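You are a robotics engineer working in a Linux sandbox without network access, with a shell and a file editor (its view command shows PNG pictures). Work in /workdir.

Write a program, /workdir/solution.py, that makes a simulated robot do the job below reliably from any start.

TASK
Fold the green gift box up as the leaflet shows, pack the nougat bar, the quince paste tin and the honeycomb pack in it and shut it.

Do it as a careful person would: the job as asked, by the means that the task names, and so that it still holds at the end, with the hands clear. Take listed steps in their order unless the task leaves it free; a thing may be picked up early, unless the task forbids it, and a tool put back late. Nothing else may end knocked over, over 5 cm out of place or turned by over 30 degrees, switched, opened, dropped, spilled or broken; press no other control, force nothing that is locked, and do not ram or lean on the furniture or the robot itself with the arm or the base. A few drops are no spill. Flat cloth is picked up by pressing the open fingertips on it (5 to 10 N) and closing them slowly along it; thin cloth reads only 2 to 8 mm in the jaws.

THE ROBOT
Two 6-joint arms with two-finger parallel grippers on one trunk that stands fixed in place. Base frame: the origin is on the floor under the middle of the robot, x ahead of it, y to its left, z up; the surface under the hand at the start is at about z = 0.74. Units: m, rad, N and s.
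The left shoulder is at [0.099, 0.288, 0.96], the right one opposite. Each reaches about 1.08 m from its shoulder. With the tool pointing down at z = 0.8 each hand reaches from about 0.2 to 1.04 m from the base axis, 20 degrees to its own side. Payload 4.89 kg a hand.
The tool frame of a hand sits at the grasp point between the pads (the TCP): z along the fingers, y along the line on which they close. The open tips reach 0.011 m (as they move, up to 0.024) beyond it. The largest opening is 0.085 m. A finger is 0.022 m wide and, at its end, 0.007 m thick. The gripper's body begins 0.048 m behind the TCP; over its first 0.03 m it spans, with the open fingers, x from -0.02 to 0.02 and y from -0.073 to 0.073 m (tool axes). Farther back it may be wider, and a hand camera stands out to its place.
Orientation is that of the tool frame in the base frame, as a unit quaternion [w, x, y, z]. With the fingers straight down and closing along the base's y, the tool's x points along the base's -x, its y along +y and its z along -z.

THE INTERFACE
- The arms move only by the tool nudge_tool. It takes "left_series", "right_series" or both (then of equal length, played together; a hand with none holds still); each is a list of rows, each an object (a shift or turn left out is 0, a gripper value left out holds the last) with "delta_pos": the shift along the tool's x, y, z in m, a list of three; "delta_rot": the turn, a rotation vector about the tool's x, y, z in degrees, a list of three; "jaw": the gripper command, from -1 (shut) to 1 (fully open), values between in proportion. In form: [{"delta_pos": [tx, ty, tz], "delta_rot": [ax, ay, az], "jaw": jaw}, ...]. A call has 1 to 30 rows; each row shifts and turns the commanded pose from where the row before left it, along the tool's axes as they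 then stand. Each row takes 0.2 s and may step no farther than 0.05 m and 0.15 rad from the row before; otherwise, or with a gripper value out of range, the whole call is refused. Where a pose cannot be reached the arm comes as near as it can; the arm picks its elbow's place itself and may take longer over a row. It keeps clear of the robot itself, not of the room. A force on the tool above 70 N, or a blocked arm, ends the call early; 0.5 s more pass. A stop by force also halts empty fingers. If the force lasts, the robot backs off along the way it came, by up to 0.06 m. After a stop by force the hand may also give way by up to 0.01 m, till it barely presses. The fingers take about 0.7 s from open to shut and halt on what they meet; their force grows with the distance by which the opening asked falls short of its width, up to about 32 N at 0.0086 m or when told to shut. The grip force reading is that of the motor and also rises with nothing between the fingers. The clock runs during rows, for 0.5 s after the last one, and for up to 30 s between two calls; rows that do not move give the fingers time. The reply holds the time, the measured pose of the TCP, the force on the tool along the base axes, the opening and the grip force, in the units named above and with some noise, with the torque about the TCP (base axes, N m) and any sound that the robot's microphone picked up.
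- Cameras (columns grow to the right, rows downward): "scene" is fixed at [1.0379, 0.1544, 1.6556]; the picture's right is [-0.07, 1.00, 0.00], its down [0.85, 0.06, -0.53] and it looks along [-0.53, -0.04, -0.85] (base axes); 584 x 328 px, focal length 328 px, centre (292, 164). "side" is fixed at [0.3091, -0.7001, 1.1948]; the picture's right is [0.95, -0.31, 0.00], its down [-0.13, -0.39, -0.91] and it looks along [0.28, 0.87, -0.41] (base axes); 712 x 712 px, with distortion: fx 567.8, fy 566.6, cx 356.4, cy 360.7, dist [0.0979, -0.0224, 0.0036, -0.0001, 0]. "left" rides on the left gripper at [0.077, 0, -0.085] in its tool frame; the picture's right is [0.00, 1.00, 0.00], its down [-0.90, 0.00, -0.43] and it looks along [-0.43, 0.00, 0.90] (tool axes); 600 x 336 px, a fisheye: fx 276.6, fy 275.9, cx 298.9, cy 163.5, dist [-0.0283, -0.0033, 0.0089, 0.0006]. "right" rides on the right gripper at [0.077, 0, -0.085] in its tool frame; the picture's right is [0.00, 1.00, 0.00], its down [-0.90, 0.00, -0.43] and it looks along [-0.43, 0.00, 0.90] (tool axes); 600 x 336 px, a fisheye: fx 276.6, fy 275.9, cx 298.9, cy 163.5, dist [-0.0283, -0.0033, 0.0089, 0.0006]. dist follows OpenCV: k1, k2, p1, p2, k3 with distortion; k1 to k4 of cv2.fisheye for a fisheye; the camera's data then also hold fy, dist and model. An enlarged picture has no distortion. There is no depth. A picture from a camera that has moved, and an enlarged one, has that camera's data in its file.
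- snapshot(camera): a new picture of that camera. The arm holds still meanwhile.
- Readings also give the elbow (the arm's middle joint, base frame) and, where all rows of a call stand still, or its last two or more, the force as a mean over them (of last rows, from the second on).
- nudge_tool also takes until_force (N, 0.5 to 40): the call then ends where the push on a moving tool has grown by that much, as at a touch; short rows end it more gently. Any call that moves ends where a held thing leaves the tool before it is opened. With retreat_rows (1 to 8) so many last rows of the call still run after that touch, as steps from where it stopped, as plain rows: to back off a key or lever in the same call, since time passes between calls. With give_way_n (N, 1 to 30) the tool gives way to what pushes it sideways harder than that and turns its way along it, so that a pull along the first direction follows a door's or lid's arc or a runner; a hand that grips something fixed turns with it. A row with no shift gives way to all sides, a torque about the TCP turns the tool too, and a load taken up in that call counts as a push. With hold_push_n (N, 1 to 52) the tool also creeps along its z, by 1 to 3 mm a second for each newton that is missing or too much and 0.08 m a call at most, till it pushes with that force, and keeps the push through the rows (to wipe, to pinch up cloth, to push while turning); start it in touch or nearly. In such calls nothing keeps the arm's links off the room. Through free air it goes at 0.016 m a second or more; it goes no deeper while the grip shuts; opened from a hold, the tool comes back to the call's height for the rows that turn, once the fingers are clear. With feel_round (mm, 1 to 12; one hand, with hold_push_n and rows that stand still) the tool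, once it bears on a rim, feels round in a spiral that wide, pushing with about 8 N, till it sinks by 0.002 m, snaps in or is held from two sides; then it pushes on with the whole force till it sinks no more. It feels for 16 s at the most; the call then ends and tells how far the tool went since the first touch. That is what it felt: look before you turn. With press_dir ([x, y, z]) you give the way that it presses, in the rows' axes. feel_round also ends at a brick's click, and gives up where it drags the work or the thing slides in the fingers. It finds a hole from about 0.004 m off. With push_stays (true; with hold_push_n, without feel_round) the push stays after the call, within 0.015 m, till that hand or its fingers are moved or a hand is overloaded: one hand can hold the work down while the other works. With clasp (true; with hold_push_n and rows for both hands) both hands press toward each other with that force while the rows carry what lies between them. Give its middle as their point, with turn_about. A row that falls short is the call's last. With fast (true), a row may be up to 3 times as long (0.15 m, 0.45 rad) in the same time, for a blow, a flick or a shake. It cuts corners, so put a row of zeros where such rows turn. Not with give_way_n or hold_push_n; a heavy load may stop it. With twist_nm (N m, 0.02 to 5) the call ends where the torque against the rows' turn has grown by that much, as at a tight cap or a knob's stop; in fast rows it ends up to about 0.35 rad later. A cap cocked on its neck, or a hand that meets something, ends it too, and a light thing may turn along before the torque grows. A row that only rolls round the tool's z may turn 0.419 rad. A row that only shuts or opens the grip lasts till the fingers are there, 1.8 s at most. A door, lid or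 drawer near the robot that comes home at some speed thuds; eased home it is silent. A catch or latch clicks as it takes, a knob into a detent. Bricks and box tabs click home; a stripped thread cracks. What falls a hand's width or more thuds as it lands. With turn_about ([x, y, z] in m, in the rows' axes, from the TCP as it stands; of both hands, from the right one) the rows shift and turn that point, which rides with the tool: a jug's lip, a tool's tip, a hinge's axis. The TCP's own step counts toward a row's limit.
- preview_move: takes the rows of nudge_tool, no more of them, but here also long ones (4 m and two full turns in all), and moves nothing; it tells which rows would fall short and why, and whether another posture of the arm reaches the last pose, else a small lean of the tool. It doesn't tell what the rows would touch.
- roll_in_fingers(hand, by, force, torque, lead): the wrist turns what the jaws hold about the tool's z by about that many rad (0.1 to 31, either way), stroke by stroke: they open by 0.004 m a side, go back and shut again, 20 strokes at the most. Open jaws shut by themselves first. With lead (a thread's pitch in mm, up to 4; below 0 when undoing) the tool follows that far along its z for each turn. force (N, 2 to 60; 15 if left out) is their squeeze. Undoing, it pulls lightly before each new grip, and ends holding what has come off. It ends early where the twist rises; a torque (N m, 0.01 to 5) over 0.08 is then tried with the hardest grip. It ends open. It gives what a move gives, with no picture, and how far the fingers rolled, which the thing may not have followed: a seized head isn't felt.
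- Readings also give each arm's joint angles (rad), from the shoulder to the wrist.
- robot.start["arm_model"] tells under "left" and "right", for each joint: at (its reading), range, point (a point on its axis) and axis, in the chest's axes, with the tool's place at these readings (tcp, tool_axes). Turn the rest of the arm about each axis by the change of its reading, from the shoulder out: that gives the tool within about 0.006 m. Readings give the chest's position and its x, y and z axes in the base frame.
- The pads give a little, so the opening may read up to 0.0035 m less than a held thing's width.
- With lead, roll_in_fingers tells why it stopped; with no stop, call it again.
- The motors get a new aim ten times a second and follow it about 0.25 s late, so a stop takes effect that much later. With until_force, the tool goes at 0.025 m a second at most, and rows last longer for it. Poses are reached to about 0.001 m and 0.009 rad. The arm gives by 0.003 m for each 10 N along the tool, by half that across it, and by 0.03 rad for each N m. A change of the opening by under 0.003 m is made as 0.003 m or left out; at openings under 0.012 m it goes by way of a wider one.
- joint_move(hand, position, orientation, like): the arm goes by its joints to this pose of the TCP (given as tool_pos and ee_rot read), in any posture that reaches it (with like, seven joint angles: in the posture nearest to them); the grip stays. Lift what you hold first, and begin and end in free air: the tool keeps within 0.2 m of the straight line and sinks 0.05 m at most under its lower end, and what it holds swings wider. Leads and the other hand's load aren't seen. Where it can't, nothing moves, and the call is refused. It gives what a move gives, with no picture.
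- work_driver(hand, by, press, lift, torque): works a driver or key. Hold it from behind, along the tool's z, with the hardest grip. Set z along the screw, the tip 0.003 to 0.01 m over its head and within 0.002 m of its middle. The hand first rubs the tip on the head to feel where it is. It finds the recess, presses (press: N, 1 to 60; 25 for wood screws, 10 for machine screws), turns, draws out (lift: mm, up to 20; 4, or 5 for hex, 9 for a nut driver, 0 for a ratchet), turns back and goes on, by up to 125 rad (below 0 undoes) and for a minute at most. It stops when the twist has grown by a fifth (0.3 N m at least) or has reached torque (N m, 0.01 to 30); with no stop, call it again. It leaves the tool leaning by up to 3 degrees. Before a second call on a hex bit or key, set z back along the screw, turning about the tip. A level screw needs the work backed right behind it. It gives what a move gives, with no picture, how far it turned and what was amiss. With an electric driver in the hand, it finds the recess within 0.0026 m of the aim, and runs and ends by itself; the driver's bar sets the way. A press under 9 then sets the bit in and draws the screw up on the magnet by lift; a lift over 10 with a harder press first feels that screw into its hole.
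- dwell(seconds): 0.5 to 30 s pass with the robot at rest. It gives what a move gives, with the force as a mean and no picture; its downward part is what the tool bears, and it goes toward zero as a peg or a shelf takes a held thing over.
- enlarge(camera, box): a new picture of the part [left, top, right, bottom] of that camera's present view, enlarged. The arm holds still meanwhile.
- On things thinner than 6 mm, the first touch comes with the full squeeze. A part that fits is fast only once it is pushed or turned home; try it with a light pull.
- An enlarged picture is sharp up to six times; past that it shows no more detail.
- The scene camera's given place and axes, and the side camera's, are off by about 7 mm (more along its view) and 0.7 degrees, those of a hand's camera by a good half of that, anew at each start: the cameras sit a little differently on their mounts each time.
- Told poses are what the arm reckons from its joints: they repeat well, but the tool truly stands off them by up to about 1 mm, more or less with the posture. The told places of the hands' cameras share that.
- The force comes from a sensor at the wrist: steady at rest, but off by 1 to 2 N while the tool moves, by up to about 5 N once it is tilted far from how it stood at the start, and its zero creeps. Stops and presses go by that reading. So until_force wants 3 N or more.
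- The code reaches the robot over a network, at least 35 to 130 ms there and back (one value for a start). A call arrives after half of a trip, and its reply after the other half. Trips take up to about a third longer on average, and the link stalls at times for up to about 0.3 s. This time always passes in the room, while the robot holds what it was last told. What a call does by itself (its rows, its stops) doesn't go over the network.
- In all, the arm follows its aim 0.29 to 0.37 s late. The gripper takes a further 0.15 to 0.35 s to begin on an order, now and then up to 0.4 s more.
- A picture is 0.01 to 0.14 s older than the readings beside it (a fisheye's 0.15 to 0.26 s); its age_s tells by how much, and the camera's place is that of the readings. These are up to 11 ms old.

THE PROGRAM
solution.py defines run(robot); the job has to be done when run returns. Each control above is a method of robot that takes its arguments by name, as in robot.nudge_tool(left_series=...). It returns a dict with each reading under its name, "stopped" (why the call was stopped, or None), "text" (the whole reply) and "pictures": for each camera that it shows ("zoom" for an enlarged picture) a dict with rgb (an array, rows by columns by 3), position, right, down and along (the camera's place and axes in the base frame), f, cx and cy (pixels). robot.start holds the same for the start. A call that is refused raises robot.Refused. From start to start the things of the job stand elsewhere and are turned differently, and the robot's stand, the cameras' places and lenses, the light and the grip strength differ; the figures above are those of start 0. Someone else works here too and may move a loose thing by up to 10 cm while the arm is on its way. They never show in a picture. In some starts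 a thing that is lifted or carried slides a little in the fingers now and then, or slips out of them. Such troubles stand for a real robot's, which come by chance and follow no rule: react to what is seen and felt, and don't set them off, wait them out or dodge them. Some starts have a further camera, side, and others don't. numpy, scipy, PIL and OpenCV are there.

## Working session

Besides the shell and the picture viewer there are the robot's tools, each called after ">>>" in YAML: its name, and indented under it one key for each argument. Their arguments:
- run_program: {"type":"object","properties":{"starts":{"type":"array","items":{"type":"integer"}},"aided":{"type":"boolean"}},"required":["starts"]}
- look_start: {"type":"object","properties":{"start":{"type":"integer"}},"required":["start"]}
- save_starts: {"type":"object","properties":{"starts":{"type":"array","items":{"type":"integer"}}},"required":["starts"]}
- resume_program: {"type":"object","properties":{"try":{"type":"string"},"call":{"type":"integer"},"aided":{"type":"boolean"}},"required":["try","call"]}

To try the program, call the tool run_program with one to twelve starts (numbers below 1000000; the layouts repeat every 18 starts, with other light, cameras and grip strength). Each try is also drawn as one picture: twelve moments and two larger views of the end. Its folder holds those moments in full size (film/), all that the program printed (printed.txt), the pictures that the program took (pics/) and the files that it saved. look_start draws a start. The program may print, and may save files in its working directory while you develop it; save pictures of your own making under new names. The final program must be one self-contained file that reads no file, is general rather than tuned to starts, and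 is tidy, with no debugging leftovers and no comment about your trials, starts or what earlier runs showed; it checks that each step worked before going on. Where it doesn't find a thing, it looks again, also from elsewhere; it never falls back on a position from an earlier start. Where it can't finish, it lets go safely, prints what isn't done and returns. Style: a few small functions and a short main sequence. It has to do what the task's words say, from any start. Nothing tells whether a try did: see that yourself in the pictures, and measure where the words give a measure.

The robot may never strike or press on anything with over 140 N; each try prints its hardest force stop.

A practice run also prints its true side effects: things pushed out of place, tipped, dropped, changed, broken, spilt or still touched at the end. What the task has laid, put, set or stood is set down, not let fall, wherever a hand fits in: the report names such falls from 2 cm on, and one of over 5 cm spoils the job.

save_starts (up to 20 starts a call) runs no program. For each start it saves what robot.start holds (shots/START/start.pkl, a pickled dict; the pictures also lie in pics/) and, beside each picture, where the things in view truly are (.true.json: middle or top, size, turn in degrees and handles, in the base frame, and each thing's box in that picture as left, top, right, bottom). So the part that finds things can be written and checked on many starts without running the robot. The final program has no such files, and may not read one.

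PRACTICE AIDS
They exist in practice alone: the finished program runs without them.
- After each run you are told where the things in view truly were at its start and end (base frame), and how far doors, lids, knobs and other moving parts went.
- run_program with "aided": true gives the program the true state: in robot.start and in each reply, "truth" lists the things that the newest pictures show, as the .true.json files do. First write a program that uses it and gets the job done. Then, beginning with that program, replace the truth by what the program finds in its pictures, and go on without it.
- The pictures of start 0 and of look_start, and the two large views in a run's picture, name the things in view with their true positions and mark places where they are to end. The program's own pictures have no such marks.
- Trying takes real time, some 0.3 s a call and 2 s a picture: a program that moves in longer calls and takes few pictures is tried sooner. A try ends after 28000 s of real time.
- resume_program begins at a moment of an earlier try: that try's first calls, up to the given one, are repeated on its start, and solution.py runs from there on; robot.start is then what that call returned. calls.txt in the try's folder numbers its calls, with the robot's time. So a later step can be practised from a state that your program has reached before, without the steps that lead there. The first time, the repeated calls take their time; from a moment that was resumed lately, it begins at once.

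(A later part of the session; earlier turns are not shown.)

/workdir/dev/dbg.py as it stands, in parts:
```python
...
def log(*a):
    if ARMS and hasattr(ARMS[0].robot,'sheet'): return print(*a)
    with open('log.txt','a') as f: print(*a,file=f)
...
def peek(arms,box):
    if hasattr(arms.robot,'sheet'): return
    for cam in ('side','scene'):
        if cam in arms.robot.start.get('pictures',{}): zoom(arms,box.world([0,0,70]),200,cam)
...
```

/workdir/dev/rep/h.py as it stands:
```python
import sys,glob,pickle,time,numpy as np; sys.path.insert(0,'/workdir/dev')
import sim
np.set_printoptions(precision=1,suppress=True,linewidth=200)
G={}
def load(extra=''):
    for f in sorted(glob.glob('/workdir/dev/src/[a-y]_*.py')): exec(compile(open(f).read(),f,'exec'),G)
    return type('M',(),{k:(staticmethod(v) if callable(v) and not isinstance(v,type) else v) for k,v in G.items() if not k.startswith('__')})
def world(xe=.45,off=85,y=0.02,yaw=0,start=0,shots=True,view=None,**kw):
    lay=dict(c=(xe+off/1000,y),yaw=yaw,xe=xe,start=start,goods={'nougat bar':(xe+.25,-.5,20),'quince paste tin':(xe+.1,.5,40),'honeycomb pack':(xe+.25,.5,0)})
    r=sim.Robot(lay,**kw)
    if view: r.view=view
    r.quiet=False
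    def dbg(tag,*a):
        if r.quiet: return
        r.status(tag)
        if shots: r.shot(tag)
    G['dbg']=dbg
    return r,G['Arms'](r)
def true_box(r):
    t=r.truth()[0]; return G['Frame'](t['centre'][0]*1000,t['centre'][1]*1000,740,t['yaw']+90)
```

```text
[432s] wings folded 3.2 2.9 | LBE=90 LIW=99 LLW=94 LWT=80 lid=-2 RBE=90 RIW=86 RLW=96 ROW=90 RWT=93 TF=52 | [0.621, -0.001, 0.742] 0.0 0 L [-0.2 -1.9 -2.7] R [ 0.2  1.8 -1.7]
[435s] wings in | LFE=90 LIW=99 LLW=95 LOW=90 LWT=80 RBE=90 RFE=90 RIW=86 RLW=95 ROW=90 RWT=93 | [0.622, 0.0, 0.741] 0.0 0 L [ 2.3 -2.5  0.7] R [-1.1  3.3 -0.9]
[444s] on lid | FW=89 LBE=90 LFE=90 LIW=99 LLW=97 LOW=90 LWT=80 lid=36 RLW=87 RWT=93 TF=52 | [0.62, 0.001, 0.741] -1.0 0 L [-0.5  1.8  1.7] R [-0.6 -0.6  0.7]
[453s] pinned | BW=91 LBE=90 LFE=90 LIW=99 LLW=86 LOW=90 LWT=80 lid=34 RLW=86 RWT=93 TF=59 | [0.615, 0.001, 0.741] 1.0 0 L [-3.9  0.5 15.7] R [ 1.  -0.3  0.5]
[457s] tuck in | FW=90 LBE=90 LFE=90 LIW=99 LLW=89 LOW=90 LWT=80 lid=70 RLW=89 RWT=93 TF=118 | [0.615, 0.001, 0.741] 1.0 0 L [-3.8  0.1 16. ] R [-0.4  1.3  3.1]
[462s] pressed | FW=89 LBE=90 LFE=90 LIW=99 LLW=89 LOW=90 LWT=80 lid=91 RFE=90 RWT=93 TF=89 | [0.615, 0.001, 0.741] 1.0 0 L [-3.7  0.  15.8] R [ 1.5 -0.3  3.9]
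[466s] shut | FW=89 LBE=90 LFE=90 LIW=99 LLW=89 LOW=90 LWT=80 lid=91 RFE=90 RWT=93 TF=89 | [0.615, 0.001, 0.741] 1.0 0 L [-0.3 -1.4 -0.4] R [ 0.1 -0.  -0. ]
   . fit 188/188 [112.  76.] 0
   . locate at [613.8   1.8] 1.4 error [-1.1  0.8] 0.4 
   . bare 1.00 green 0.00
   . bare 1.00 green 0.00
   . bare 1.00 green 0.00
   . bare 1.00 green 0.00
The box is folded, packed and shut.

start 8: the program ran to its end; ended at 485 s after 293 calls; force stops 0; side effects: none; picture: runs/018_start8/film.png
truly, at the start (base frame, m): green gift box middle [0.611, -0.052, 0.741], turned -133.0 degrees; nougat bar middle [0.612, -0.483, 0.749], turned 113.0 degrees; green gift box inside top [0.613, -0.055, 0.743], turned -133.0 degrees; quince paste tin middle [0.569, 0.268, 0.749], turned 40.0 degrees; honeycomb pack middle [0.759, 0.262, 0.749], turned 107.0 degrees; green gift box left front ear middle [0.632, 0.113, 0.741], turned to -0.0 degrees (shut 90.0, open 0.0); green gift box right lid wing middle [0.671, -0.276, 0.741], turned to 0.0 degrees (shut 90.0, open 0.0); green gift box right back ear middle [0.589, -0.217, 0.741], turned to 0.0 degrees (shut 90.0, open 0.0); green gift box left inner wall middle [0.756, 0.102, 0.741], turned to 0.0 degrees (shut 90.0, open 0.0); green gift box left wall top middle [0.732, 0.076, 0.741], turned to 0.0 degrees (shut 90.0, open 0.0); green gift box lid middle [0.753, -0.187, 0.741], turned to 0.0 degrees (shut 90.0, open 0.0); green gift box left outer wall middle [0.707, 0.05, 0.741], turned to 0.0 degrees (shut 90.0, open 0.0); green gift box back wall middle [0.683, -0.12, 0.741], turned to -0.0 degrees (shut 90.0, open 0.0); green gift box tuck flap middle [0.822, -0.252, 0.741], turned to -0.0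 degrees (shut 90.0, open 0.0); green gift box right outer wall middle [0.514, -0.155, 0.741], turned to 0.0 degrees (shut 90.0, open 0.0); green gift box right wall top middle [0.489, -0.181, 0.741], turned to 0.0 degrees (shut 90.0, open 0.0)
truly, at the end (base frame, m): green gift box middle [0.616, 0.0, 0.741], turned -89.0 degrees; nougat bar middle [0.611, -0.003, 0.752], turned -89.0 degrees; green gift box inside top [0.62, 0.0, 0.743], turned -89.0 degrees; quince paste tin middle [0.612, -0.001, 0.77], turned -89.0 degrees; honeycomb pack middle [0.613, 0.001, 0.788], turned 91.0 degrees; green gift box right wall top middle [0.617, -0.105, 0.807], turned to 80.6 degrees (shut 90.0, open 0.0); green gift box left wall top middle [0.614, 0.105, 0.807], turned to 84.4 degrees (shut 90.0, open 0.0); green gift box right front ear middle [0.58, -0.106, 0.773], turned to 89.6 degrees (shut 90.0, open 0.0); green gift box left front ear middle [0.577, 0.105, 0.773], turned to 89.6 degrees (shut 90.0, open 0.0); green gift box right lid wing middle [0.616, -0.097, 0.781], turned to 89.1 degrees (shut 90.0, open 0.0); green gift box left lid wing middle [0.614, 0.097, 0.781], turned to 89.1 degrees (shut 90.0, open 0.0); green gift box right outer wall middle [0.617, -0.109, 0.774], turned to 89.7 degrees (shut 90.0, open 0.0); green gift box left outer wall middle [0.614, 0.108, 0.774], turned to 89.6 degrees (shut 90.0, open 0.0); green gift box right inner wall middle [0.617, -0.101, 0.776], turned to 98.7 degrees (shut 90.0, open 0.0); green gift box left inner wall middle [0.615, 0.101, 0.775], turned to 95.0 degrees (shut 90.0, open 0.0); green gift box right back ear middle [0.653, -0.105, 0.772], turned to 89.6 degrees (shut 90.0, open 0.0)
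truly, parts that move: green gift box left front ear turns from 90 (shut) to 0 (open) degrees: -0 at the start, -68 to 153.2 on the way, 89.6 at the end; green gift box right lid wing turns from 90 (shut) to 0 (open) degrees: 0 at the start, 0 to 96.8 on the way, 89.1 at the end; green gift box right back ear turns from 90 (shut) to 0 (open) degrees: 0 at the start, -48.1 to 150.1 on the way, 89.6 at the end; green gift box left inner wall turns from 90 (shut) to 0 (open) degrees: 0 at the start, -0.1 to 131 on the way, 95 at the end; green gift box left wall top turns from 90 (shut) to 0 (open) degrees: 0 at the start, -0.4 to 87 on the way, 84.4 at the end; green gift box lid turns from 90 (shut) to 0 (open) degrees: 0 at the start, -4.9 to 90 on the way, 90 at the end; green gift box left outer wall turns from 90 (shut) to 0 (open) degrees: 0 at the start, 0 to 90.5 on the way, 89.6 at the end; green gift box back wall turns from 90 (shut) to 0 (open) degrees: -0 at the start, -0 to 153.7 on the way, 91.2 at the end
0 LIW=95 LOW=90 LWT=85 RFE=90 RIW=98 ROW=90 RWT=81 | [0.618, 0.0, 0.741] 0.0 0 L [-0.5  0.5 -0.8] R [0.3 0.8 0.1]
[406s] set down | BW=89 FW=89 LFE=90 LIW=95 LOW=90 LWT=85 RFE=90 RIW=98 ROW=90 RWT=81 | [0.618, 0.0, 0.741] 0.0 0 L [0.2 0.6 1.6] R [0.3 0.8 0.3]
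   . packed (array([-0.8, -1.8, 39. ]), np.float64(-90.00000000000003))
   . fit 185/185 [112.  73.] 0
   . locate at [618.7  -0.3] -0.1 error [ 0.7 -0.3] -0.1 
[421s] pinned | BW=89 FW=89 LBE=90 LFE=90 LIW=95 LOW=90 LWT=85 | [0.618, 0.0, 0.741] 0.0 0 L [-4.3  1.1 16.2] R [-0.1 -0.1  0. ]
[424s] tuck pinched 2.8 | BW=89 FW=89 LBE=90 LFE=90 LIW=95 LOW=90 LWT=85 lid=-2 | [0.618, 0.0, 0.741] 0.0 0 L [-4.   1.1 14.7] R [-0.1 -0.5  0.9]
[431s] tuck bent 2.8 | BW=87 FW=89 LBE=90 LFE=90 LIW=95 LOW=90 LWT=85 lid=-5 TF=93 | [0.622, 0.0, 0.741] 1.0 0 L [ 0.3  0.7 13.8] R [-5.3 -0.   2. ]
[436s] released | LBE=90 LFE=90 LIW=95 LOW=90 LWT=85 lid=-1 ROW=90 RWT=81 TF=52 | [0.622, 0.0, 0.741] 1.0 0 L [-0.3 -0.5 -0.3] R [-1.8  0.6 -0.5]
[442s] wings pinched 2.8 2.8 | LBE=90 LIW=95 LOW=90 LWT=85 lid=-2 RBE=90 RIW=98 ROW=90 RWT=81 | [0.62, 0.001, 0.741] 0.0 0 L [-0.6 -0.7  0. ] R [-1.2 -1.2 -0.2]
[445s] wings folded 3.2 2.8 | LBE=90 LIW=95 LLW=94 LWT=85 lid=-2 RBE=90 RIW=98 RLW=97 ROW=90 RWT=81 TF=52 | [0.621, -0.002, 0.741] 1.0 0 L [1.3 0.1 3.8] R [-2.5  2.3 -0.3]
[447s] wings in | LFE=90 LIW=95 LLW=95 LOW=90 LWT=84 RBE=90 RFE=90 RIW=99 RLW=96 ROW=90 RWT=81 | [0.622, -0.002, 0.742] 1.0 0 L [-0.4 -2.5  9.9] R [-4.2  1.8 -1.4]
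[456s] on lid | FW=90 LBE=90 LFE=90 LIW=95 LLW=97 LOW=90 LWT=84 lid=38 RLW=87 RWT=81 TF=52 | [0.619, 0.0, 0.741] -1.0 0 L [-1.3  0.8  7. ] R [ 1.6 -1.8  0.9]
[464s] pinned | BW=91 LBE=90 LFE=90 LIW=95 LLW=87 LOW=90 LWT=84 lid=34 RLW=87 RWT=81 TF=58 | [0.616, 0.0, 0.741] 1.0 0 L [-2.8  3.7 16. ] R [ 2.6 -1.6  1.4]
[470s] tuck in | FW=90 LBE=90 LFE=90 LIW=95 LLW=89 LOW=90 LWT=84 lid=70 RLW=89 RWT=81 TF=115 | [0.616, 0.0, 0.741] 1.0 0 L [-1.9  1.6 15.5] R [-2.  1.  4.]
[474s] pressed | FW=89 LBE=90 LFE=90 LIW=95 LLW=89 LOW=90 LWT=84 lid=90 RFE=90 RWT=81 TF=90 | [0.616, 0.0, 0.741] 1.0 0 L [-2.1  1.1 15.4] R [ 1.9 -0.5  3.9]
[478s] shut | FW=89 LBE=90 LFE=90 LIW=95 LLW=89 LOW=90 LWT=84 lid=90 RFE=90 RWT=81 TF=90 | [0.616, 0.0, 0.741] 1.0 0 L [ 0.3 -0.2 -0.2] R [ 0.5 -0.1  0.5]
   . fit 184/184 [112.  72.] 0
   . locate at [616.6  -0.2] 0.6 error [ 0.6 -0.2] -0.4 
   . bare 1.00 green 0.00
   . bare 1.00 green 0.00
   . bare 1.00 green 0.00
   . bare 1.00 green 0.00
The box is folded, packed and shut.

start 10: the program ran to its end; ended at 470 s after 273 calls; force stops 0; side effects: none; picture: runs/018_start10/film.png
truly, at the start (base frame, m): green gift box middle [0.683, -0.092, 0.741], turned -48.0 degrees; nougat bar middle [0.636, -0.356, 0.749], turned 108.0 degrees; green gift box inside top [0.686, -0.089, 0.743], turned -48.0 degrees; quince paste tin middle [0.686, 0.312, 0.749], turned -106.0 degrees; honeycomb pack middle [0.705, 0.448, 0.749], turned 65.0 degrees; green gift box front wall middle [0.61, -0.159, 0.741], turned to 0.0 degrees (shut 90.0, open 0.0); green gift box left front ear middle [0.52, -0.058, 0.741], turned to -0.0 degrees (shut 90.0, open 0.0); green gift box left outer wall middle [0.588, 0.012, 0.741], turned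 to 0.0 degrees (shut 90.0, open 0.0); green gift box right front ear middle [0.702, -0.258, 0.741], turned to -0.0 degrees (shut 90.0, open 0.0); green gift box left wall top middle [0.564, 0.039, 0.741], turned to 0.0 degrees (shut 90.0, open 0.0); green gift box left inner wall middle [0.54, 0.065, 0.741], turned to 0.0 degrees (shut 90.0, open 0.0); green gift box left lid wing middle [0.748, 0.131, 0.741], turned to 0.0 degrees (shut 90.0, open 0.0); green gift box right outer wall middle [0.778, -0.196, 0.741], turned to 0.0 degrees (shut 90.0, open 0.0); green gift box back wall middle [0.757, -0.025, 0.741], turned to -0.0 degrees (shut 90.0, open 0.0); green gift box left back ear middle [0.665, 0.073, 0.741], turned to 0.0 degrees (shut 90.0, open 0.0); green gift box right wall top middle [0.802, -0.223, 0.741], turned to 0.0 degrees (shut 90.0, open 0.0)
truly, at the end (base frame, m): green gift box middle [0.603, -0.005, 0.741], turned -87.0 degrees; nougat bar middle [0.596, -0.009, 0.752], turned -87.0 degrees; green gift box inside top [0.607, -0.005, 0.743], turned -87.0 degrees; quince paste tin middle [0.6, -0.01, 0.77], turned 94.0 degrees; honeycomb pack middle [0.6, -0.007, 0.788], turned -86.0 degrees; green gift box left wall top middle [0.596, 0.1, 0.807], turned to 81.1 degrees (shut 90.0, open 0.0); green gift box right wall top middle [0.609, -0.11, 0.807], turned to 79.5 degrees (shut 90.0, open 0.0); green gift box left front ear middle [0.559, 0.097, 0.773], turned to 89.6 degrees (shut 90.0, open 0.0); green gift box right front ear middle [0.572, -0.113, 0.773], turned to 89.6 degrees (shut 90.0, open 0.0); green gift box left lid wing middle [0.596, 0.092, 0.781], turned to 89.0 degrees (shut 90.0, open 0.0); green gift box right lid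 wing middle [0.608, -0.103, 0.781], turned to 89.1 degrees (shut 90.0, open 0.0); green gift box left outer wall middle [0.596, 0.103, 0.774], turned to 89.6 degrees (shut 90.0, open 0.0); green gift box right outer wall middle [0.609, -0.114, 0.774], turned to 89.7 degrees (shut 90.0, open 0.0); green gift box left inner wall middle [0.597, 0.096, 0.776], turned to 98.2 degrees (shut 90.0, open 0.0); green gift box right inner wall middle [0.609, -0.107, 0.776], turned to 99.7 degrees (shut 90.0, open 0.0); green gift box left back ear middle [0.632, 0.102, 0.772], turned to 89.6 degrees (shut 90.0, open 0.0)
truly, parts that move: green gift box front wall turns from 90 (shut) to 0 (open) degrees: 0 at the start, 0 to 155.6 on the way, 89.2 at the end; green gift box left front ear turns from 90 (shut) to 0 (open) degrees: -0 at the start, -60.2 to 156.3 on the way, 89.6 at the end; green gift box left outer wall turns from 90 (shut) to 0 (open) degrees: 0 at the start, 0 to 90.5 on the way, 89.6 at the end; green gift box right front ear turns from 90 (shut) to 0 (open) degrees: -0 at the start, -60.2 to 152.1 on the way, 89.6 at the end; green gift box left wall top turns from 90 (shut) to 0 (open) degrees: 0 at the start, 0 to 82.2 on the way, 81.1 at the end; green gift box left inner wall turns from 90 (shut) to 0 (open) degrees: 0 at the start, 0 to 135.9 on the way, 98.2 at the end; green gift box left lid wing turns from 90 (shut) to 0 (open) degrees: 0 at the start, -0.3 to 95.4 on the way, 89 at the end; green gift box right outer wall turns from 90 (shut) to 0 (open) degrees: 0 at the start, 0 to 90.5 on the way, 89.7 at the end
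 [0.604, -0.003, 0.741] 2.0 0 L [-0.6  0.3 -1. ] R [-0.7  0.1 -0.4]
[389s] set down | BW=89 FW=89 LIW=98 LOW=90 LWT=81 lid=1 RBE=90 RFE=90 RIW=100 ROW=90 RWT=80 | [0.604, -0.003, 0.741] 2.0 0 L [-0.7  0.3 -0.2] R [-0.4  0.4 -0.3]
   . packed (array([-3.4, -6. , 39. ]), np.float64(-87.79740142822266))
   . fit 169/186 [95. 74.] 1
   . locate at [602.8  -4.7] 2.5 error [-1.3 -1.7] 0.5 
[404s] pinned | BW=89 FW=89 LBE=90 LFE=90 LIW=98 LOW=90 LWT=81 lid=1 | [0.604, -0.003, 0.741] 2.0 0 L [-4.7  0.8 16.2] R [-0.6  0.  -0.2]
[408s] tuck pinched 2.9 | BW=89 FW=89 LBE=90 LFE=90 LIW=98 LOW=90 LWT=81 lid=-1 | [0.604, -0.003, 0.741] 2.0 0 L [-4.2  0.6 14.9] R [-0.6  0.4  0.2]
[415s] tuck bent 2.9 | FW=89 LBE=90 LFE=90 LIW=98 LOW=90 LWT=81 lid=-5 RWT=80 TF=93 | [0.607, -0.003, 0.741] 3.0 0 L [-1.9  0.9 14.4] R [-0.8  3.7  1.5]
[420s] released | LBE=90 LFE=90 LIW=98 LOW=90 LWT=81 lid=-1 ROW=90 RWT=80 TF=52 | [0.607, -0.003, 0.741] 4.0 0 L [-1.1  0.   0.7] R [-0.1  2.5  0.6]
[426s] wings pinched 2.9 2.9 | LBE=90 LIW=98 LOW=90 LWT=81 lid=-1 RBE=90 RIW=100 ROW=90 RWT=80 | [0.605, -0.002, 0.742] 3.0 0 L [-1.4 -0.9  1.4] R [-0.6  0.8 -1.1]
[429s] wings folded 3.2 2.9 | LBE=90 LIW=98 LLW=94 LOW=90 LWT=81 lid=-1 RBE=90 RIW=100 RLW=97 RWT=80 TF=52 | [0.605, -0.006, 0.742] 4.0 0 L [ 1.9  2.3 -2.4] R [-1.5  0.1  3.7]
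[431s] wings in | LBE=90 LFE=90 LIW=98 LLW=94 LOW=90 LWT=81 RFE=90 RIW=100 RLW=97 ROW=90 RWT=80 | [0.608, -0.005, 0.742] 4.0 0 L [6.  0.5 2.4] R [ 0.6  2.8 -0.6]
[440s] on lid | FW=90 LBE=90 LFE=90 LIW=98 LLW=95 LOW=90 LWT=81 lid=38 RLW=87 RWT=80 TF=52 | [0.605, -0.005, 0.741] 2.0 0 L [ 3.8 -0.2  0.9] R [-0.3  1.   0.2]
[448s] pinned | BW=91 LBE=90 LFE=90 LIW=98 LLW=87 LOW=90 LWT=81 lid=35 RLW=87 RWT=80 TF=54 | [0.602, -0.005, 0.741] 3.0 0 L [-5.8  3.  14. ] R [1.1 1.  0.2]
[453s] tuck in | FW=90 LBE=90 LFE=90 LIW=98 LLW=89 LOW=90 LWT=81 lid=71 RLW=89 RWT=80 TF=109 | [0.603, -0.005, 0.741] 3.0 0 L [-4.   1.5 14.5] R [-0.1 -0.1  2.9]
[458s] pressed | FW=89 LBE=90 LFE=90 LIW=98 LLW=89 LOW=90 LWT=81 lid=90 RFE=90 RLW=89 TF=90 | [0.603, -0.005, 0.741] 3.0 0 L [-3.8  0.7 14.3] R [0.1 0.8 3.6]
[462s] shut | FW=89 LBE=90 LFE=90 LIW=98 LLW=89 LOW=90 LWT=81 lid=90 RFE=90 RWT=80 TF=90 | [0.603, -0.005, 0.741] 3.0 0 L [-0.8  0.3  0.1] R [-0.5  0.5 -0.3]
   . fit 188/188 [112.  76.] 0
   . locate at [601.5  -7.2] 3.5 error [-1.6 -2.2] 0.5 
   . bare 1.00 green 0.00
   . bare 1.00 green 0.00
   . bare 1.00 green 0.00
   . bare 1.00 green 0.00
The box is folded, packed and shut.

start 12: the program ran to its end; ended at 511 s after 300 calls; force stops 0; side effects: none; picture: runs/018_start12/film.png
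truly, at the start (base frame, m): green gift box middle [0.732, -0.09, 0.741], turned -13.0 degrees; nougat bar middle [0.753, -0.34, 0.749], turned 24.0 degrees; green gift box inside top [0.732, -0.086, 0.743], turned -13.0 degrees; quince paste tin middle [0.579, 0.441, 0.749], turned -159.0 degrees; honeycomb pack middle [0.693, 0.351, 0.749], turned 174.0 degrees; green gift box left front ear middle [0.578, -0.156, 0.741], turned to -0.0 degrees (shut 90.0, open 0.0); green gift box front wall middle [0.71, -0.186, 0.741], turned to 0.0 degrees (shut 90.0, open 0.0); green gift box left outer wall middle [0.594, -0.059, 0.741], turned to 0.0 degrees (shut 90.0, open 0.0); green gift box left wall top middle [0.559, -0.051, 0.741], turned to 0.0 degrees (shut 90.0, open 0.0); green gift box right front ear middle [0.842, -0.215, 0.741], turned to -0.0 degrees (shut 90.0, open 0.0); green gift box left inner wall middle [0.525, -0.043, 0.741], turned to 0.0 degrees (shut 90.0, open 0.0); green gift box tuck flap middle [0.795, 0.193, 0.741], turned to -0.0 degrees (shut 90.0, open 0.0); green gift box left lid wing middle [0.657, 0.13, 0.741], turned to 0.0 degrees (shut 90.0, open 0.0); green gift box right outer wall middle [0.869, -0.121, 0.741], turned to 0.0 degrees (shut 90.0, open 0.0); green gift box left back ear middle [0.621, 0.035, 0.741], turned to 0.0 degrees (shut 90.0, open 0.0); green gift box lid middle [0.775, 0.102, 0.741], turned to 0.0 degrees (shut 90.0, open 0.0)
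truly, at the end (base frame, m): green gift box middle [0.609, -0.004, 0.741], turned -86.0 degrees; nougat bar middle [0.606, -0.007, 0.752], turned 93.0 degrees; green gift box inside top [0.613, -0.004, 0.743], turned -86.0 degrees; quince paste tin middle [0.606, -0.004, 0.77], turned 93.0 degrees; honeycomb pack middle [0.606, -0.001, 0.788], turned 94.0 degrees; green gift box left wall top middle [0.603, 0.101, 0.807], turned to 80.3 degrees (shut 90.0, open 0.0); green gift box right wall top middle [0.616, -0.109, 0.807], turned to 83.7 degrees (shut 90.0, open 0.0); green gift box left front ear middle [0.566, 0.098, 0.773], turned to 89.6 degrees (shut 90.0, open 0.0); green gift box right front ear middle [0.579, -0.112, 0.773], turned to 89.6 degrees (shut 90.0, open 0.0); green gift box left lid wing middle [0.602, 0.093, 0.781], turned to 89.0 degrees (shut 90.0, open 0.0); green gift box right lid wing middle [0.614, -0.102, 0.781], turned to 89.0 degrees (shut 90.0, open 0.0); green gift box left outer wall middle [0.602, 0.104, 0.774], turned to 89.7 degrees (shut 90.0, open 0.0); green gift box left inner wall middle [0.603, 0.097, 0.776], turned to 99.0 degrees (shut 90.0, open 0.0); green gift box right outer wall middle [0.616, -0.113, 0.774], turned to 89.6 degrees (shut 90.0, open 0.0); green gift box right inner wall middle [0.615, -0.106, 0.775], turned to 95.7 degrees (shut 90.0, open 0.0); green gift box left back ear middle [0.638, 0.103, 0.772], turned to 89.6 degrees (shut 90.0, open 0.0)
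truly, parts that move: green gift box left front ear turns from 90 (shut) to 0 (open) degrees: -0 at the start, -68 to 152.8 on the way, 89.6 at the end; green gift box front wall turns from 90 (shut) to 0 (open) degrees: 0 at the start, 0 to 158 on the way, 89.2 at the end; green gift box left outer wall turns from 90 (shut) to 0 (open) degrees: 0 at the start, 0 to 90.5 on the way, 89.7 at the end; green gift box left wall top turns from 90 (shut) to 0 (open) degrees: 0 at the start, 0 to 81.1 on the way, 80.3 at the end; green gift box right front ear turns from 90 (shut) to 0 (open) degrees: -0 at the start, -68 to 152.3 on the way, 89.6 at the end; green gift box left inner wall turns from 90 (shut) to 0 (open) degrees: 0 at the start, 0 to 133.9 on the way, 99 at the end; green gift box tuck flap turns from 90 (shut) to 0 (open) degrees: -0 at the start, -0 to 110.9 on the way, 89.9 at the end; green gift box left lid wing turns from 90 (shut) to 0 (open) degrees: 0 at the start, -0.4 to 96.1 on the way, 89 at the end
 RWT=84 | [0.609, -0.005, 0.741] 3.0 0 L [ 0.2 -0.4 -0.9] R [-0.5 -0.2 -0.2]
[427s] set down | BW=89 FW=89 LFE=90 LIW=99 LOW=90 LWT=80 RFE=90 RIW=95 ROW=90 RWT=84 | [0.609, -0.005, 0.741] 3.0 0 L [ 0.  -0.5  2.2] R [-0.4  0.1 -0.6]
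   . packed (array([-0. ,  0.6, 39. ]), np.float64(-88.83085632324219))
   . fit 183/183 [112.  71.] 0
   . locate at [610.   -4.4] 2.3 error [1.1 0.5] -0.7 
[444s] pinned | BW=89 FW=89 LBE=90 LFE=90 LIW=99 LOW=90 LWT=80 | [0.609, -0.005, 0.741] 3.0 0 L [-4.1  1.5 14.6] R [-0.2 -0.3 -0.2]
[448s] tuck pinched 3.3 | BW=89 FW=89 LBE=90 LFE=90 LIW=99 LOW=90 LWT=80 lid=-2 | [0.609, -0.005, 0.741] 3.0 0 L [-4.3  1.2 14.7] R [-1.4  0.1 -0.5]
[454s] tuck bent 2.9 | BW=87 FW=89 LBE=90 LFE=90 LIW=99 LOW=90 LWT=80 lid=-5 TF=94 | [0.612, -0.005, 0.741] 3.0 0 L [-0.9  0.5 13.9] R [ 1.1 -2.6  0.7]
[460s] released | LBE=90 LFE=90 LIW=99 LOW=90 LWT=80 lid=-1 ROW=90 RWT=84 TF=53 | [0.612, -0.005, 0.741] 3.0 0 L [-1.5  0.  -0.2] R [ 2.  -2.3  0.3]
[465s] wings pinched 2.9 3.3 | LBE=90 LIW=99 LOW=90 LWT=80 lid=-1 RBE=90 RIW=96 ROW=90 RWT=84 | [0.612, -0.004, 0.742] 3.0 0 L [-2.   0.2  0.1] R [-1.9  0.8  2.4]
[468s] wings folded 3.3 2.9 | LBE=90 LIW=99 LLW=95 LOW=90 LWT=80 lid=-2 RBE=90 RIW=96 RLW=96 RWT=84 TF=52 | [0.612, -0.004, 0.741] 2.0 0 L [0.2 0.6 0.6] R [ 1.9 -0.4  1.6]
[471s] wings in | LBE=90 LFE=90 LIW=99 LLW=95 LOW=90 LWT=80 RFE=90 RIW=96 RLW=96 ROW=90 RWT=84 | [0.614, -0.004, 0.741] 3.0 0 L [-4.5  0.9  3.7] R [ 1.5 -0.1  3.6]
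[482s] on lid | FW=90 LBE=90 LFE=90 LIW=99 LLW=96 LOW=90 LWT=80 lid=36 RLW=87 RWT=84 TF=52 | [0.613, -0.004, 0.741] 2.0 0 L [-3.9  4.7  3.7] R [-1.4  0.6 -0.7]
[490s] pinned | BW=91 LBE=90 LFE=90 LIW=99 LLW=87 LOW=90 LWT=80 lid=35 RLW=87 RWT=84 TF=55 | [0.609, -0.004, 0.741] 4.0 0 L [-4.7  3.  12.9] R [-0.1  0.7  0. ]
[495s] tuck in | FW=90 LBE=90 LFE=90 LIW=99 LLW=89 LOW=90 LWT=80 lid=72 RLW=89 RWT=84 TF=111 | [0.609, -0.004, 0.741] 4.0 0 L [-3.9  1.5 12.3] R [-1.2 -2.5  2.9]
[500s] pressed | FW=89 LBE=90 LFE=90 LIW=99 LLW=89 LOW=90 LWT=80 lid=90 RFE=90 RWT=84 TF=90 | [0.609, -0.004, 0.741] 4.0 0 L [-3.9  1.5 12.6] R [-0.2 -0.5  3. ]
[504s] shut | FW=89 LBE=90 LFE=90 LIW=99 LLW=89 LOW=90 LWT=80 lid=90 RFE=90 RWT=84 TF=90 | [0.609, -0.004, 0.741] 4.0 0 L [-0.4  0.2  0.1] R [-0.6 -0.  -0.5]
   . fit 188/188 [112.  76.] 0
   . locate at [610.1  -4. ] 3.4 error [ 1.1 -0.1] -0.6 
   . bare 1.00 green 0.00
   . bare 1.00 green 0.00
   . bare 1.00 green 0.00
   . bare 1.00 green 0.00
The box is folded, packed and shut.
```

```bash
cd /workdir; sed -i "s/if ARMS and hasattr(ARMS\[0\].robot,'sheet'): return print/if ARMS and 'sheet' in dir(ARMS[0].robot): return print/; s/if hasattr(arms.robot,'sheet'): return/if 'sheet' in dir(arms.robot): return/" dev/dbg.py
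cat > /tmp/z.py <<'E'
import cv2,glob,numpy as np,os
t=[]
for s in (3,5,0,6):
    fs=sorted(glob.glob(f'runs/018_start{s}/pics/*scene.png'),key=lambda f:int(os.path.basename(f).split('_')[0]))
    print(fs); t.append(cv2.imread(fs[2] if len(fs)>2 else fs[-1]))
cv2.imwrite('pics/z.png',np.vstack([np.hstack(t[:2]),np.hstack(t[2:])]))
E
python3 /tmp/z.py; for s in 0 1 2 4 6 7 8 10 12 13; do echo $s $(grep -A1 -m1 released runs/018_start$s/printed.txt | tail -1); done; grep -h " ear |" runs/018_start*/printed.txt | sed 's/.*|.*| //' | awk '{print}' | head -0; grep -n "" runs/018_start2/calls.txt | awk '$2>244 && $2<280' | cut -c1-200; ls runs/018_start2/film
```

```text
['runs/018_start3/pics/000_scene.png', 'runs/018_start3/pics/006_scene.png', 'runs/018_start3/pics/099_scene.png', 'runs/018_start3/pics/108_scene.png', 'runs/018_start3/pics/117_scene.png']
['runs/018_start5/pics/000_scene.png', 'runs/018_start5/pics/006_scene.png', 'runs/018_start5/pics/081_scene.png', 'runs/018_start5/pics/148_scene.png', 'runs/018_start5/pics/156_scene.png', 'runs/018_start5/pics/164_scene.png']
['runs/018_start0/pics/000_scene.png', 'runs/018_start0/pics/006_scene.png', 'runs/018_start0/pics/112_scene.png']
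['runs/018_start6/pics/000_scene.png', 'runs/018_start6/pics/006_scene.png', 'runs/018_start6/pics/077_scene.png', 'runs/018_start6/pics/131_scene.png']
0 . bare 1.00 green 0.00
1 . bare 1.00 green 0.00
2 . bare 1.00 green 0.00
4 . bare 1.00 green 0.00
6 . bare 1.00 green 0.00
7 . bare 1.00 green 0.00
8 . bare 0.96 green 0.00
10 . bare 1.00 green 0.00
12 . bare 1.00 green 0.00
13 . bare 1.00 green 0.00
160:160 244.4 s nudge_tool
161:161 245.6 s dwell
162:162 245.7 s snapshot
163:163 247.5 s nudge_tool
164:164 250.9 s nudge_tool
165:165 252.3 s nudge_tool
166:166 253.4 s dwell
167:167 253.6 s snapshot
168:168 256.4 s nudge_tool
169:169 260.0 s nudge_tool
170:170 263.7 s dwell
171:171 266.3 s nudge_tool
172:172 268.7 s nudge_tool
173:173 272.3 s nudge_tool
174:174 275.9 s dwell
175:175 279.5 s nudge_tool
00_0s.png
01_25s.png
02_42s.png
03_65s.png
04_86s.png
05_106s.png
06_125s.png
07_158s.png
08_198s.png
09_236s.png
10_282s.png
11_335s.png
```

View /workdir/pics/z.png

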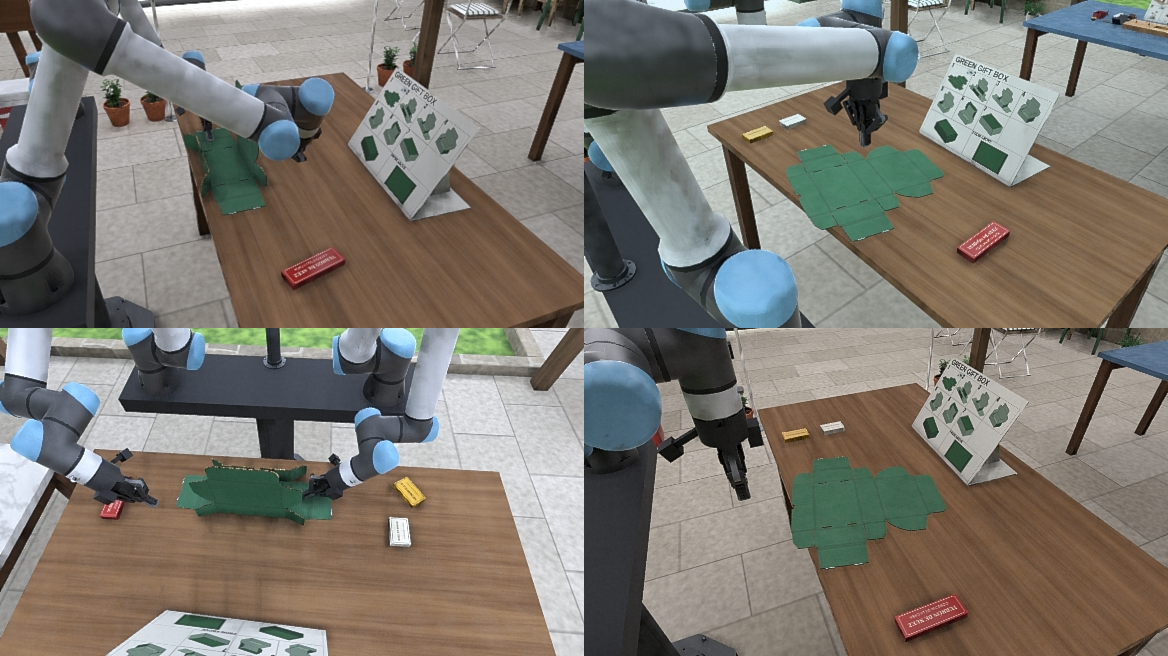

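```bash
cd /workdir; ls runs/018_start2/pics | grep png | tail -9 | tr '\n' ' '; cat > /tmp/z.py <<'E'
import cv2,glob,numpy as np,os
fs=sorted(glob.glob(f'runs/018_start2/pics/*right.png'),key=lambda f:int(os.path.basename(f).split('_')[0]))
a=np.hstack([cv2.imread(f) for f in fs[-5:-2]]); print(fs[-5:-2])
b=[cv2.imread(f'runs/018_start2/film/{n}.png') for n in ('09_236s','10_282s')]; print(b[0].shape)
b=np.hstack([cv2.resize(x,(900,int(900*x.shape[0]/x.shape[1]))) for x in b])
cv2.imwrite('pics/z.png',np.vstack([a,b]))
E
python3 /tmp/z.py; for s in 0 1 2 4 6 7 8 10 12 13; do echo $s $(grep " ear |" runs/018_start$s/printed.txt | head -4 | sed 's/.*| \[/[/; s/, 0.741//' | tr -s ' '); done
```

```text
157_right.png 161_right.png 173_scene.png 178_left.png 191_left.png 197_right.png 210_right.png 218_right.png 226_right.png ['runs/018_start2/pics/161_right.png', 'runs/018_start2/pics/197_right.png', 'runs/018_start2/pics/210_right.png']
(400, 640, 3)
0 [0.507, -0.004] -1.0 0 L [-0.6 -0.4 -1. ] R [-4. -4. 16.9] [0.507, -0.004] -1.0 0 L [-1.5 -0.6 -0.8] R [-3.2 -2.1 18.7] [0.509, -0.003] -1.0 0 L [-3. 3.8 21.6] R [-0.8 2. -0.8] [0.509, -0.003] -1.0 0 L [-2.7 3.4 21.6] R [-1.1 1.4 -1.6]
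1 [0.604, -0.005] 1.0 0 L [2.4 1.2 2.1] R [-5.9 -4.4 20. ] [0.604, -0.005] 1.0 0 L [0.6 0.4 1.5] R [-5.5 -4.1 19.8] [0.605, -0.005] 1.0 0 L [-6.3 2. 20.5] R [ 0.9 2. -1.9] [0.605, -0.005] 1.0 0 L [-5.9 1.7 20.3] R [-1. 3.1 -2.5]
2 [0.514, -0.003] -1.0 0 L [0. 2.2 0.1] R [-6.3 -3.2 20.9] [0.514, -0.003] -1.0 0 L [-1.4 2.1 0.5] R [-5.9 -3. 20.8] [0.533, 0.04] 4.0 0 L [-2.6 10.6 20.4] R [ 1.4 -18.6 1.7] [0.533, 0.04] 4.0 0 L [-1.6 6.7 19.8] R [-0.7 -0.6 -2.9]
4 [0.554, -0.006] 1.0 0 L [-0.6 1.4 1.1] R [-3.8 -2.8 20.2] [0.554, -0.006] 1.0 0 L [-0.7 1.3 0.1] R [-3.6 -2.6 20.1] [0.555, -0.006] 1.0 0 L [-4.3 2.8 18.4] R [ 2.4 -0.7 -0.3] [0.555, -0.006] 1.0 0 L [-4. 2.4 18.2] R [-0.2 -1. -0.5]
6 [0.653, -0.005] 0.0 0 L [ 0.7 -1. -0.4] R [-4.5 -3.8 19.3] [0.653, -0.005] 0.0 0 L [-1.4 -1.5 -1.1] R [-4.2 -3.5 19.2] [0.654, -0.006] 0.0 0 L [-4.8 3.8 18.2] R [ 2. -0.7 -0.3] [0.654, -0.006] 0.0 0 L [-4.1 1.2 17.7] R [ 0.5 -0.5 -0.3]
7 [0.513, -0.005] 2.0 0 L [ 0.2 -0.9 -0.1] R [-5.4 -4.8 22.9] [0.513, -0.005] 2.0 0 L [-1.4 -1.3 -0.8] R [-5.2 -4.2 22.7] [0.513, -0.005] 2.0 0 L [-4.5 2.1 19.3] R [ 0.5 -0.1 0.6] [0.513, -0.006] 2.0 0 L [-4.2 1.9 19.1] R [-1.1 0.2 0.4]
8 [0.513, -0.005] 0.0 0 L [ 0.7 -0.4 0. ] R [-4.7 -2.9 22.2] [0.513, -0.005] 0.0 0 L [-0.8 -0.9 -0.8] R [-4.3 -2.8 22.1] [0.513, -0.005] 0.0 0 L [-5.7 3.5 21.2] R [-1.6 -0.4 -0.6] [0.513, -0.005] 0.0 0 L [-5.2 3.3 21.1] R [-4.4 0. -0.1]
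10 [0.601, -0.005] 2.0 0 L [-1.4 -0.7 1.4] R [-5.1 -2.4 17.5] [0.601, -0.005] 2.0 0 L [-2. -0.2 0.9] R [-4.8 -2.1 17.3] [0.601, -0.005] 2.0 0 L [-4.1 2.2 18.8] R [-0. 0.5 -1.2] [0.601, -0.005] 2.0 0 L [-4.2 2.1 18.7] R [-1.3 1.2 -1. ]
12 [0.602, -0.005] 3.0 0 L [-1.4 1.1 -0.1] R [-3.9 -2. 19.5] [0.602, -0.005] 3.0 0 L [-3.4 1.6 -0.2] R [-3.5 -1.6 19.4] [0.602, -0.005] 3.0 0 L [-4.5 3.2 20.3] R [-1.5 -0.1 1.3] [0.602, -0.005] 3.0 0 L [-4.4 2.8 20.3] R [-2.4 -0.4 2.3]
13 [0.655, -0.006] 1.0 0 L [ 0.3 1.8 -0.9] R [-3.6 -2.6 20.4] [0.655, -0.006] 1.0 0 L [-0.9 2.1 -0.8] R [-3.3 -2.3 20.2] [0.656, -0.006] 1.0 0 L [-4.6 2.3 16.3] R [ 1.8 -0.3 2.2] [0.656, -0.006] 1.0 0 L [-4.4 1.9 16.2] R [0. 0. 2.3]
```

View /workdir/pics/z.png

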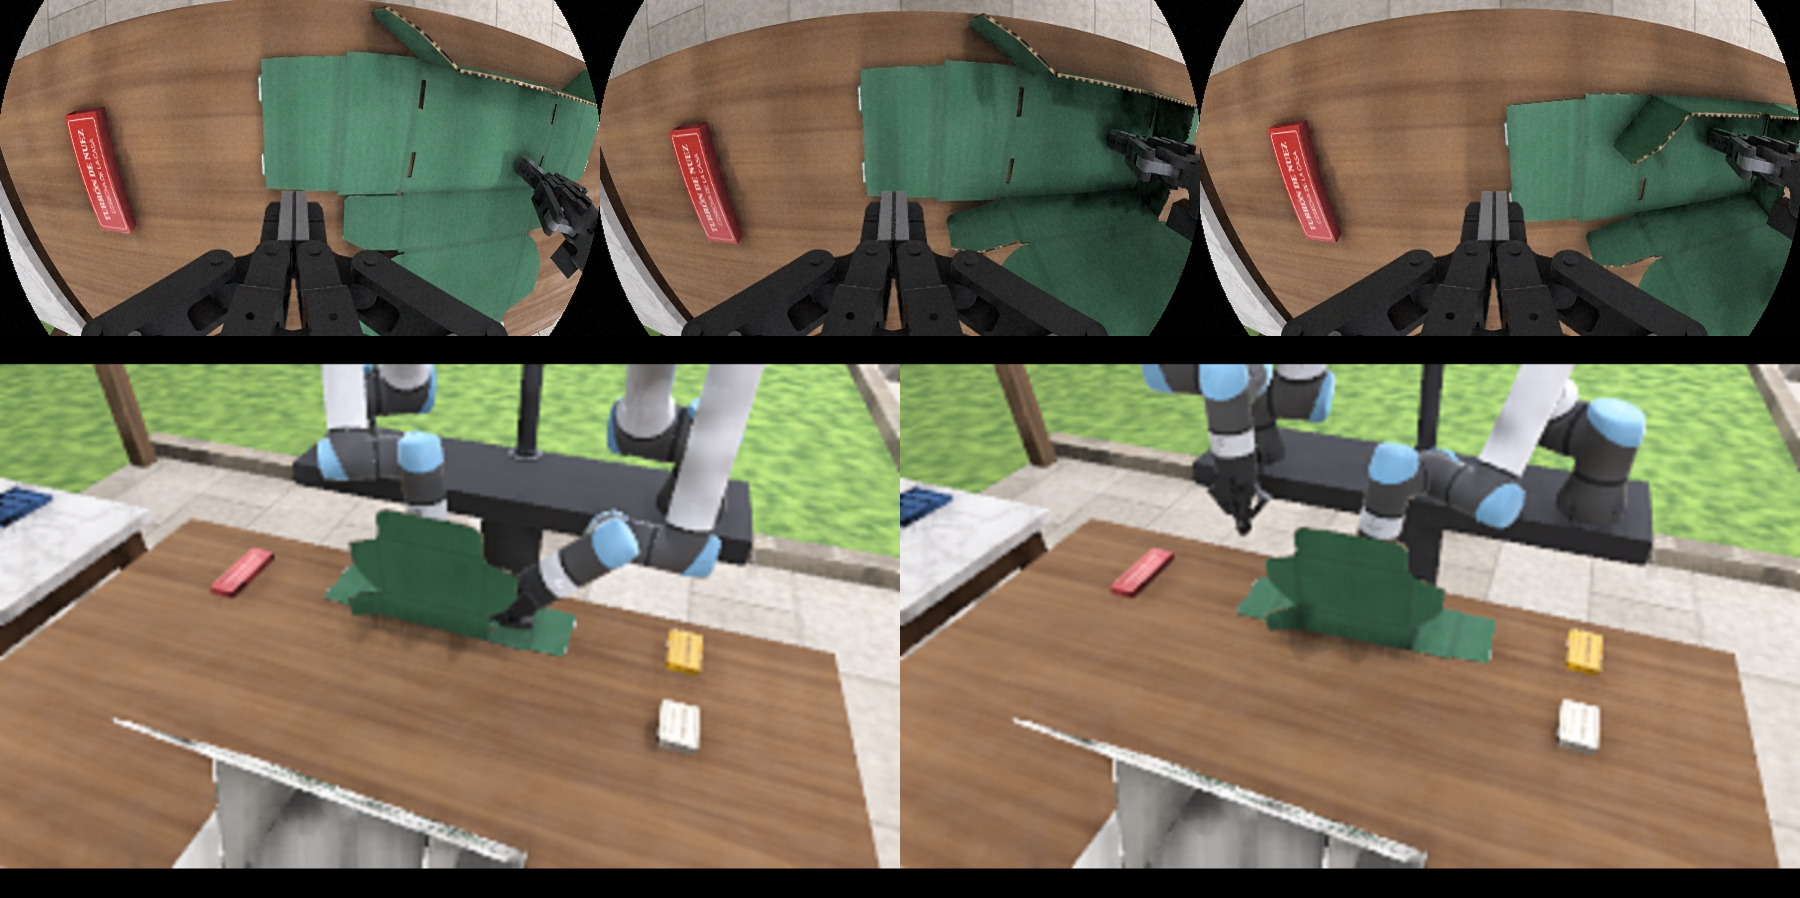

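```bash
cd /workdir; for s in 0 1 2 3 4 5 6 7 8 10 12 13; do f=runs/018_start$s/printed.txt; echo "== $s slides $(grep -c '] slid' $f) tops $(grep -o '] top [0-9]*' $f | cut -c7- | tr '\n' ' ') pinch $(grep -o '] pinched [0-9.]*' $f | cut -c11- | tr '\n' ' ') bite $(grep -o '] bite [0-9. ]*' $f | cut -c8- | tr '\n' ',') carried $(grep -o 'carried [0-9.]* [TF]' $f | cut -c9- | tr '\n' ' ') $(grep -o 'edge [0-9.]*' $f)"; grep -E "STOP|OFF|BADFIT|packed None" $f | sed 's/|.*//' | cut -c1-150 | head -5; done; grep -h -B1 "inspect at" runs/018*/printed.txt | grep " fit " | awk '{print $3}' | cut -d/ -f1 | sort -n | head -8 | tr '\n' ' '; grep -h "good .*error" runs/018*/printed.txt | sed 's/.*error//' | tr -d '[]' | awk '{a=($1<0?-$1:$1); b=($2<0?-$2:$2); c=($3<0?-$3:$3); if(a>A)A=a; if(b>B)B=b; if(c>C)C=c} END{print "good max err",A,B,C,NR}'; cat dev/rep/t7.py
```

```text
== 0 slides 2 tops 38 38  pinch 11.3 10.7  bite 4.0 12.3 ,2.0 12.5 , carried 54.5 T 51.3 T 51.3 T 51.3 T 54.8 T 54.8 T 54.8 T 54.8 T  edge 350.0
== 1 slides 4 tops 38 38  pinch 10.7 10.4  bite 2.0 9.0 ,2.0 6.6 , carried 51.3 T 54.5 T 51.3 T 51.3 T 55.1 T 55.1 T 54.8 T 54.8 T  edge 503.0
== 2 slides 5 tops  pinch  bite  carried 51.3 T 54.7 T 54.7 T  edge 404.0
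   . inspect at [514.6  -2.9] -1.0 error [-19.6 -39.9] -4.0 BADFIT
   . inspect at [514.6  -2.9] -1.0 error [-19.6 -39.9] -4.0 BADFIT
   . inspect at [514.6  -2.9] -1.0 error [-19.6 -39.9] -4.0 BADFIT
== 3 slides 2 tops  pinch  bite  carried 55.2 T 54.3 T  edge 451.0
== 4 slides 4 tops 38 38  pinch 11.9 11.3  bite 2.0 11.7 ,2.0 6.1 , carried 51.3 T 51.3 T 51.3 T 55.1 T 55.1 T 54.8 T 54.8 T  edge 454.0
== 5 slides 4 tops  pinch  bite  carried 51.1 T 54.7 T 55.3 T  edge 403.0
== 6 slides 3 tops 38 38 46  pinch 11.6 12.8  bite 2.0 9.2 ,2.0 4.5 , carried 51.2 T 55.3 T 54.7 T 51.7 T 51.7 T 55.3 T 55.3 T 54.7 T 54.7 T  edge 554.0
== 7 slides 3 tops 38 38  pinch 12.1 11.2  bite 2.0 6.8 ,4.0 9.0 , carried 54.7 T 55.3 T 51.1 T 50.8 T 50.8 T 54.7 T 54.7 T 54.7 T 54.7 T  edge 401.0
== 8 slides 4 tops 38 38 46  pinch 10.1 10.1  bite 2.0 8.4 ,2.0 10.1 , carried 54.9 T 55.3 T 50.8 T 50.8 T 54.9 T 54.9 T 54.9 T 54.9 T  edge 404.0
== 10 slides 3 tops 38 38  pinch 9.9 12.5  bite 4.0 10.7 ,2.0 8.7 , carried 51.2 T 55.0 T 51.2 T 51.2 T 55.0 T 55.0 T 54.7 T 54.7 T  edge 502.0
[299s] STOP stopped in row 15 (left hand): the held thing left the tool; the commanded pose is now the 
== 12 slides 4 tops 38 38  pinch 11.2 11.7  bite 2.0 9.2 ,4.0 10.1 , carried 54.8 T 54.8 T 51.7 T 51.3 T 51.3 T 54.8 T 54.8 T 54.8 T 54.8 T  edge 504.0
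== 13 slides 5 tops 38 38  pinch 11.6 10.8  bite 2.0 5.0 ,4.0 10.3 , carried 51.2 T 54.7 T 51.2 T 51.2 T 55.2 T 55.2 T 54.7 T 54.7 T  edge 554.0
0 0 0 30 31 32 33 33 good max err 3.3 2.8 1.0 58
from h import *
import traceback
n=int(sys.argv[1]); M=load(); d=open('/workdir/dev/dbg.py').read(); exec(d,G); exec(open('/workdir/dev/src/z_main.py').read(),G)
r=sim.Robot(sim.layout(n),seed=n); r.view=[(-.35,-.55,.55,.0,0,.02,55)]; r.see(); print('mounts',r.mount)
def dbg(tag,*a): r.status(tag); r.shot(tag)
G['dbg']=dbg
if len(sys.argv)>2: exec(sys.argv[2],G)
try: G['run'](r)
except BaseException: traceback.print_exc()
r.status('end'); r.shot('end'); r.sheet(f'/workdir/pics/rep{n}.png',cols=8); print('calls',r.calls,'pics',r.npic)
```

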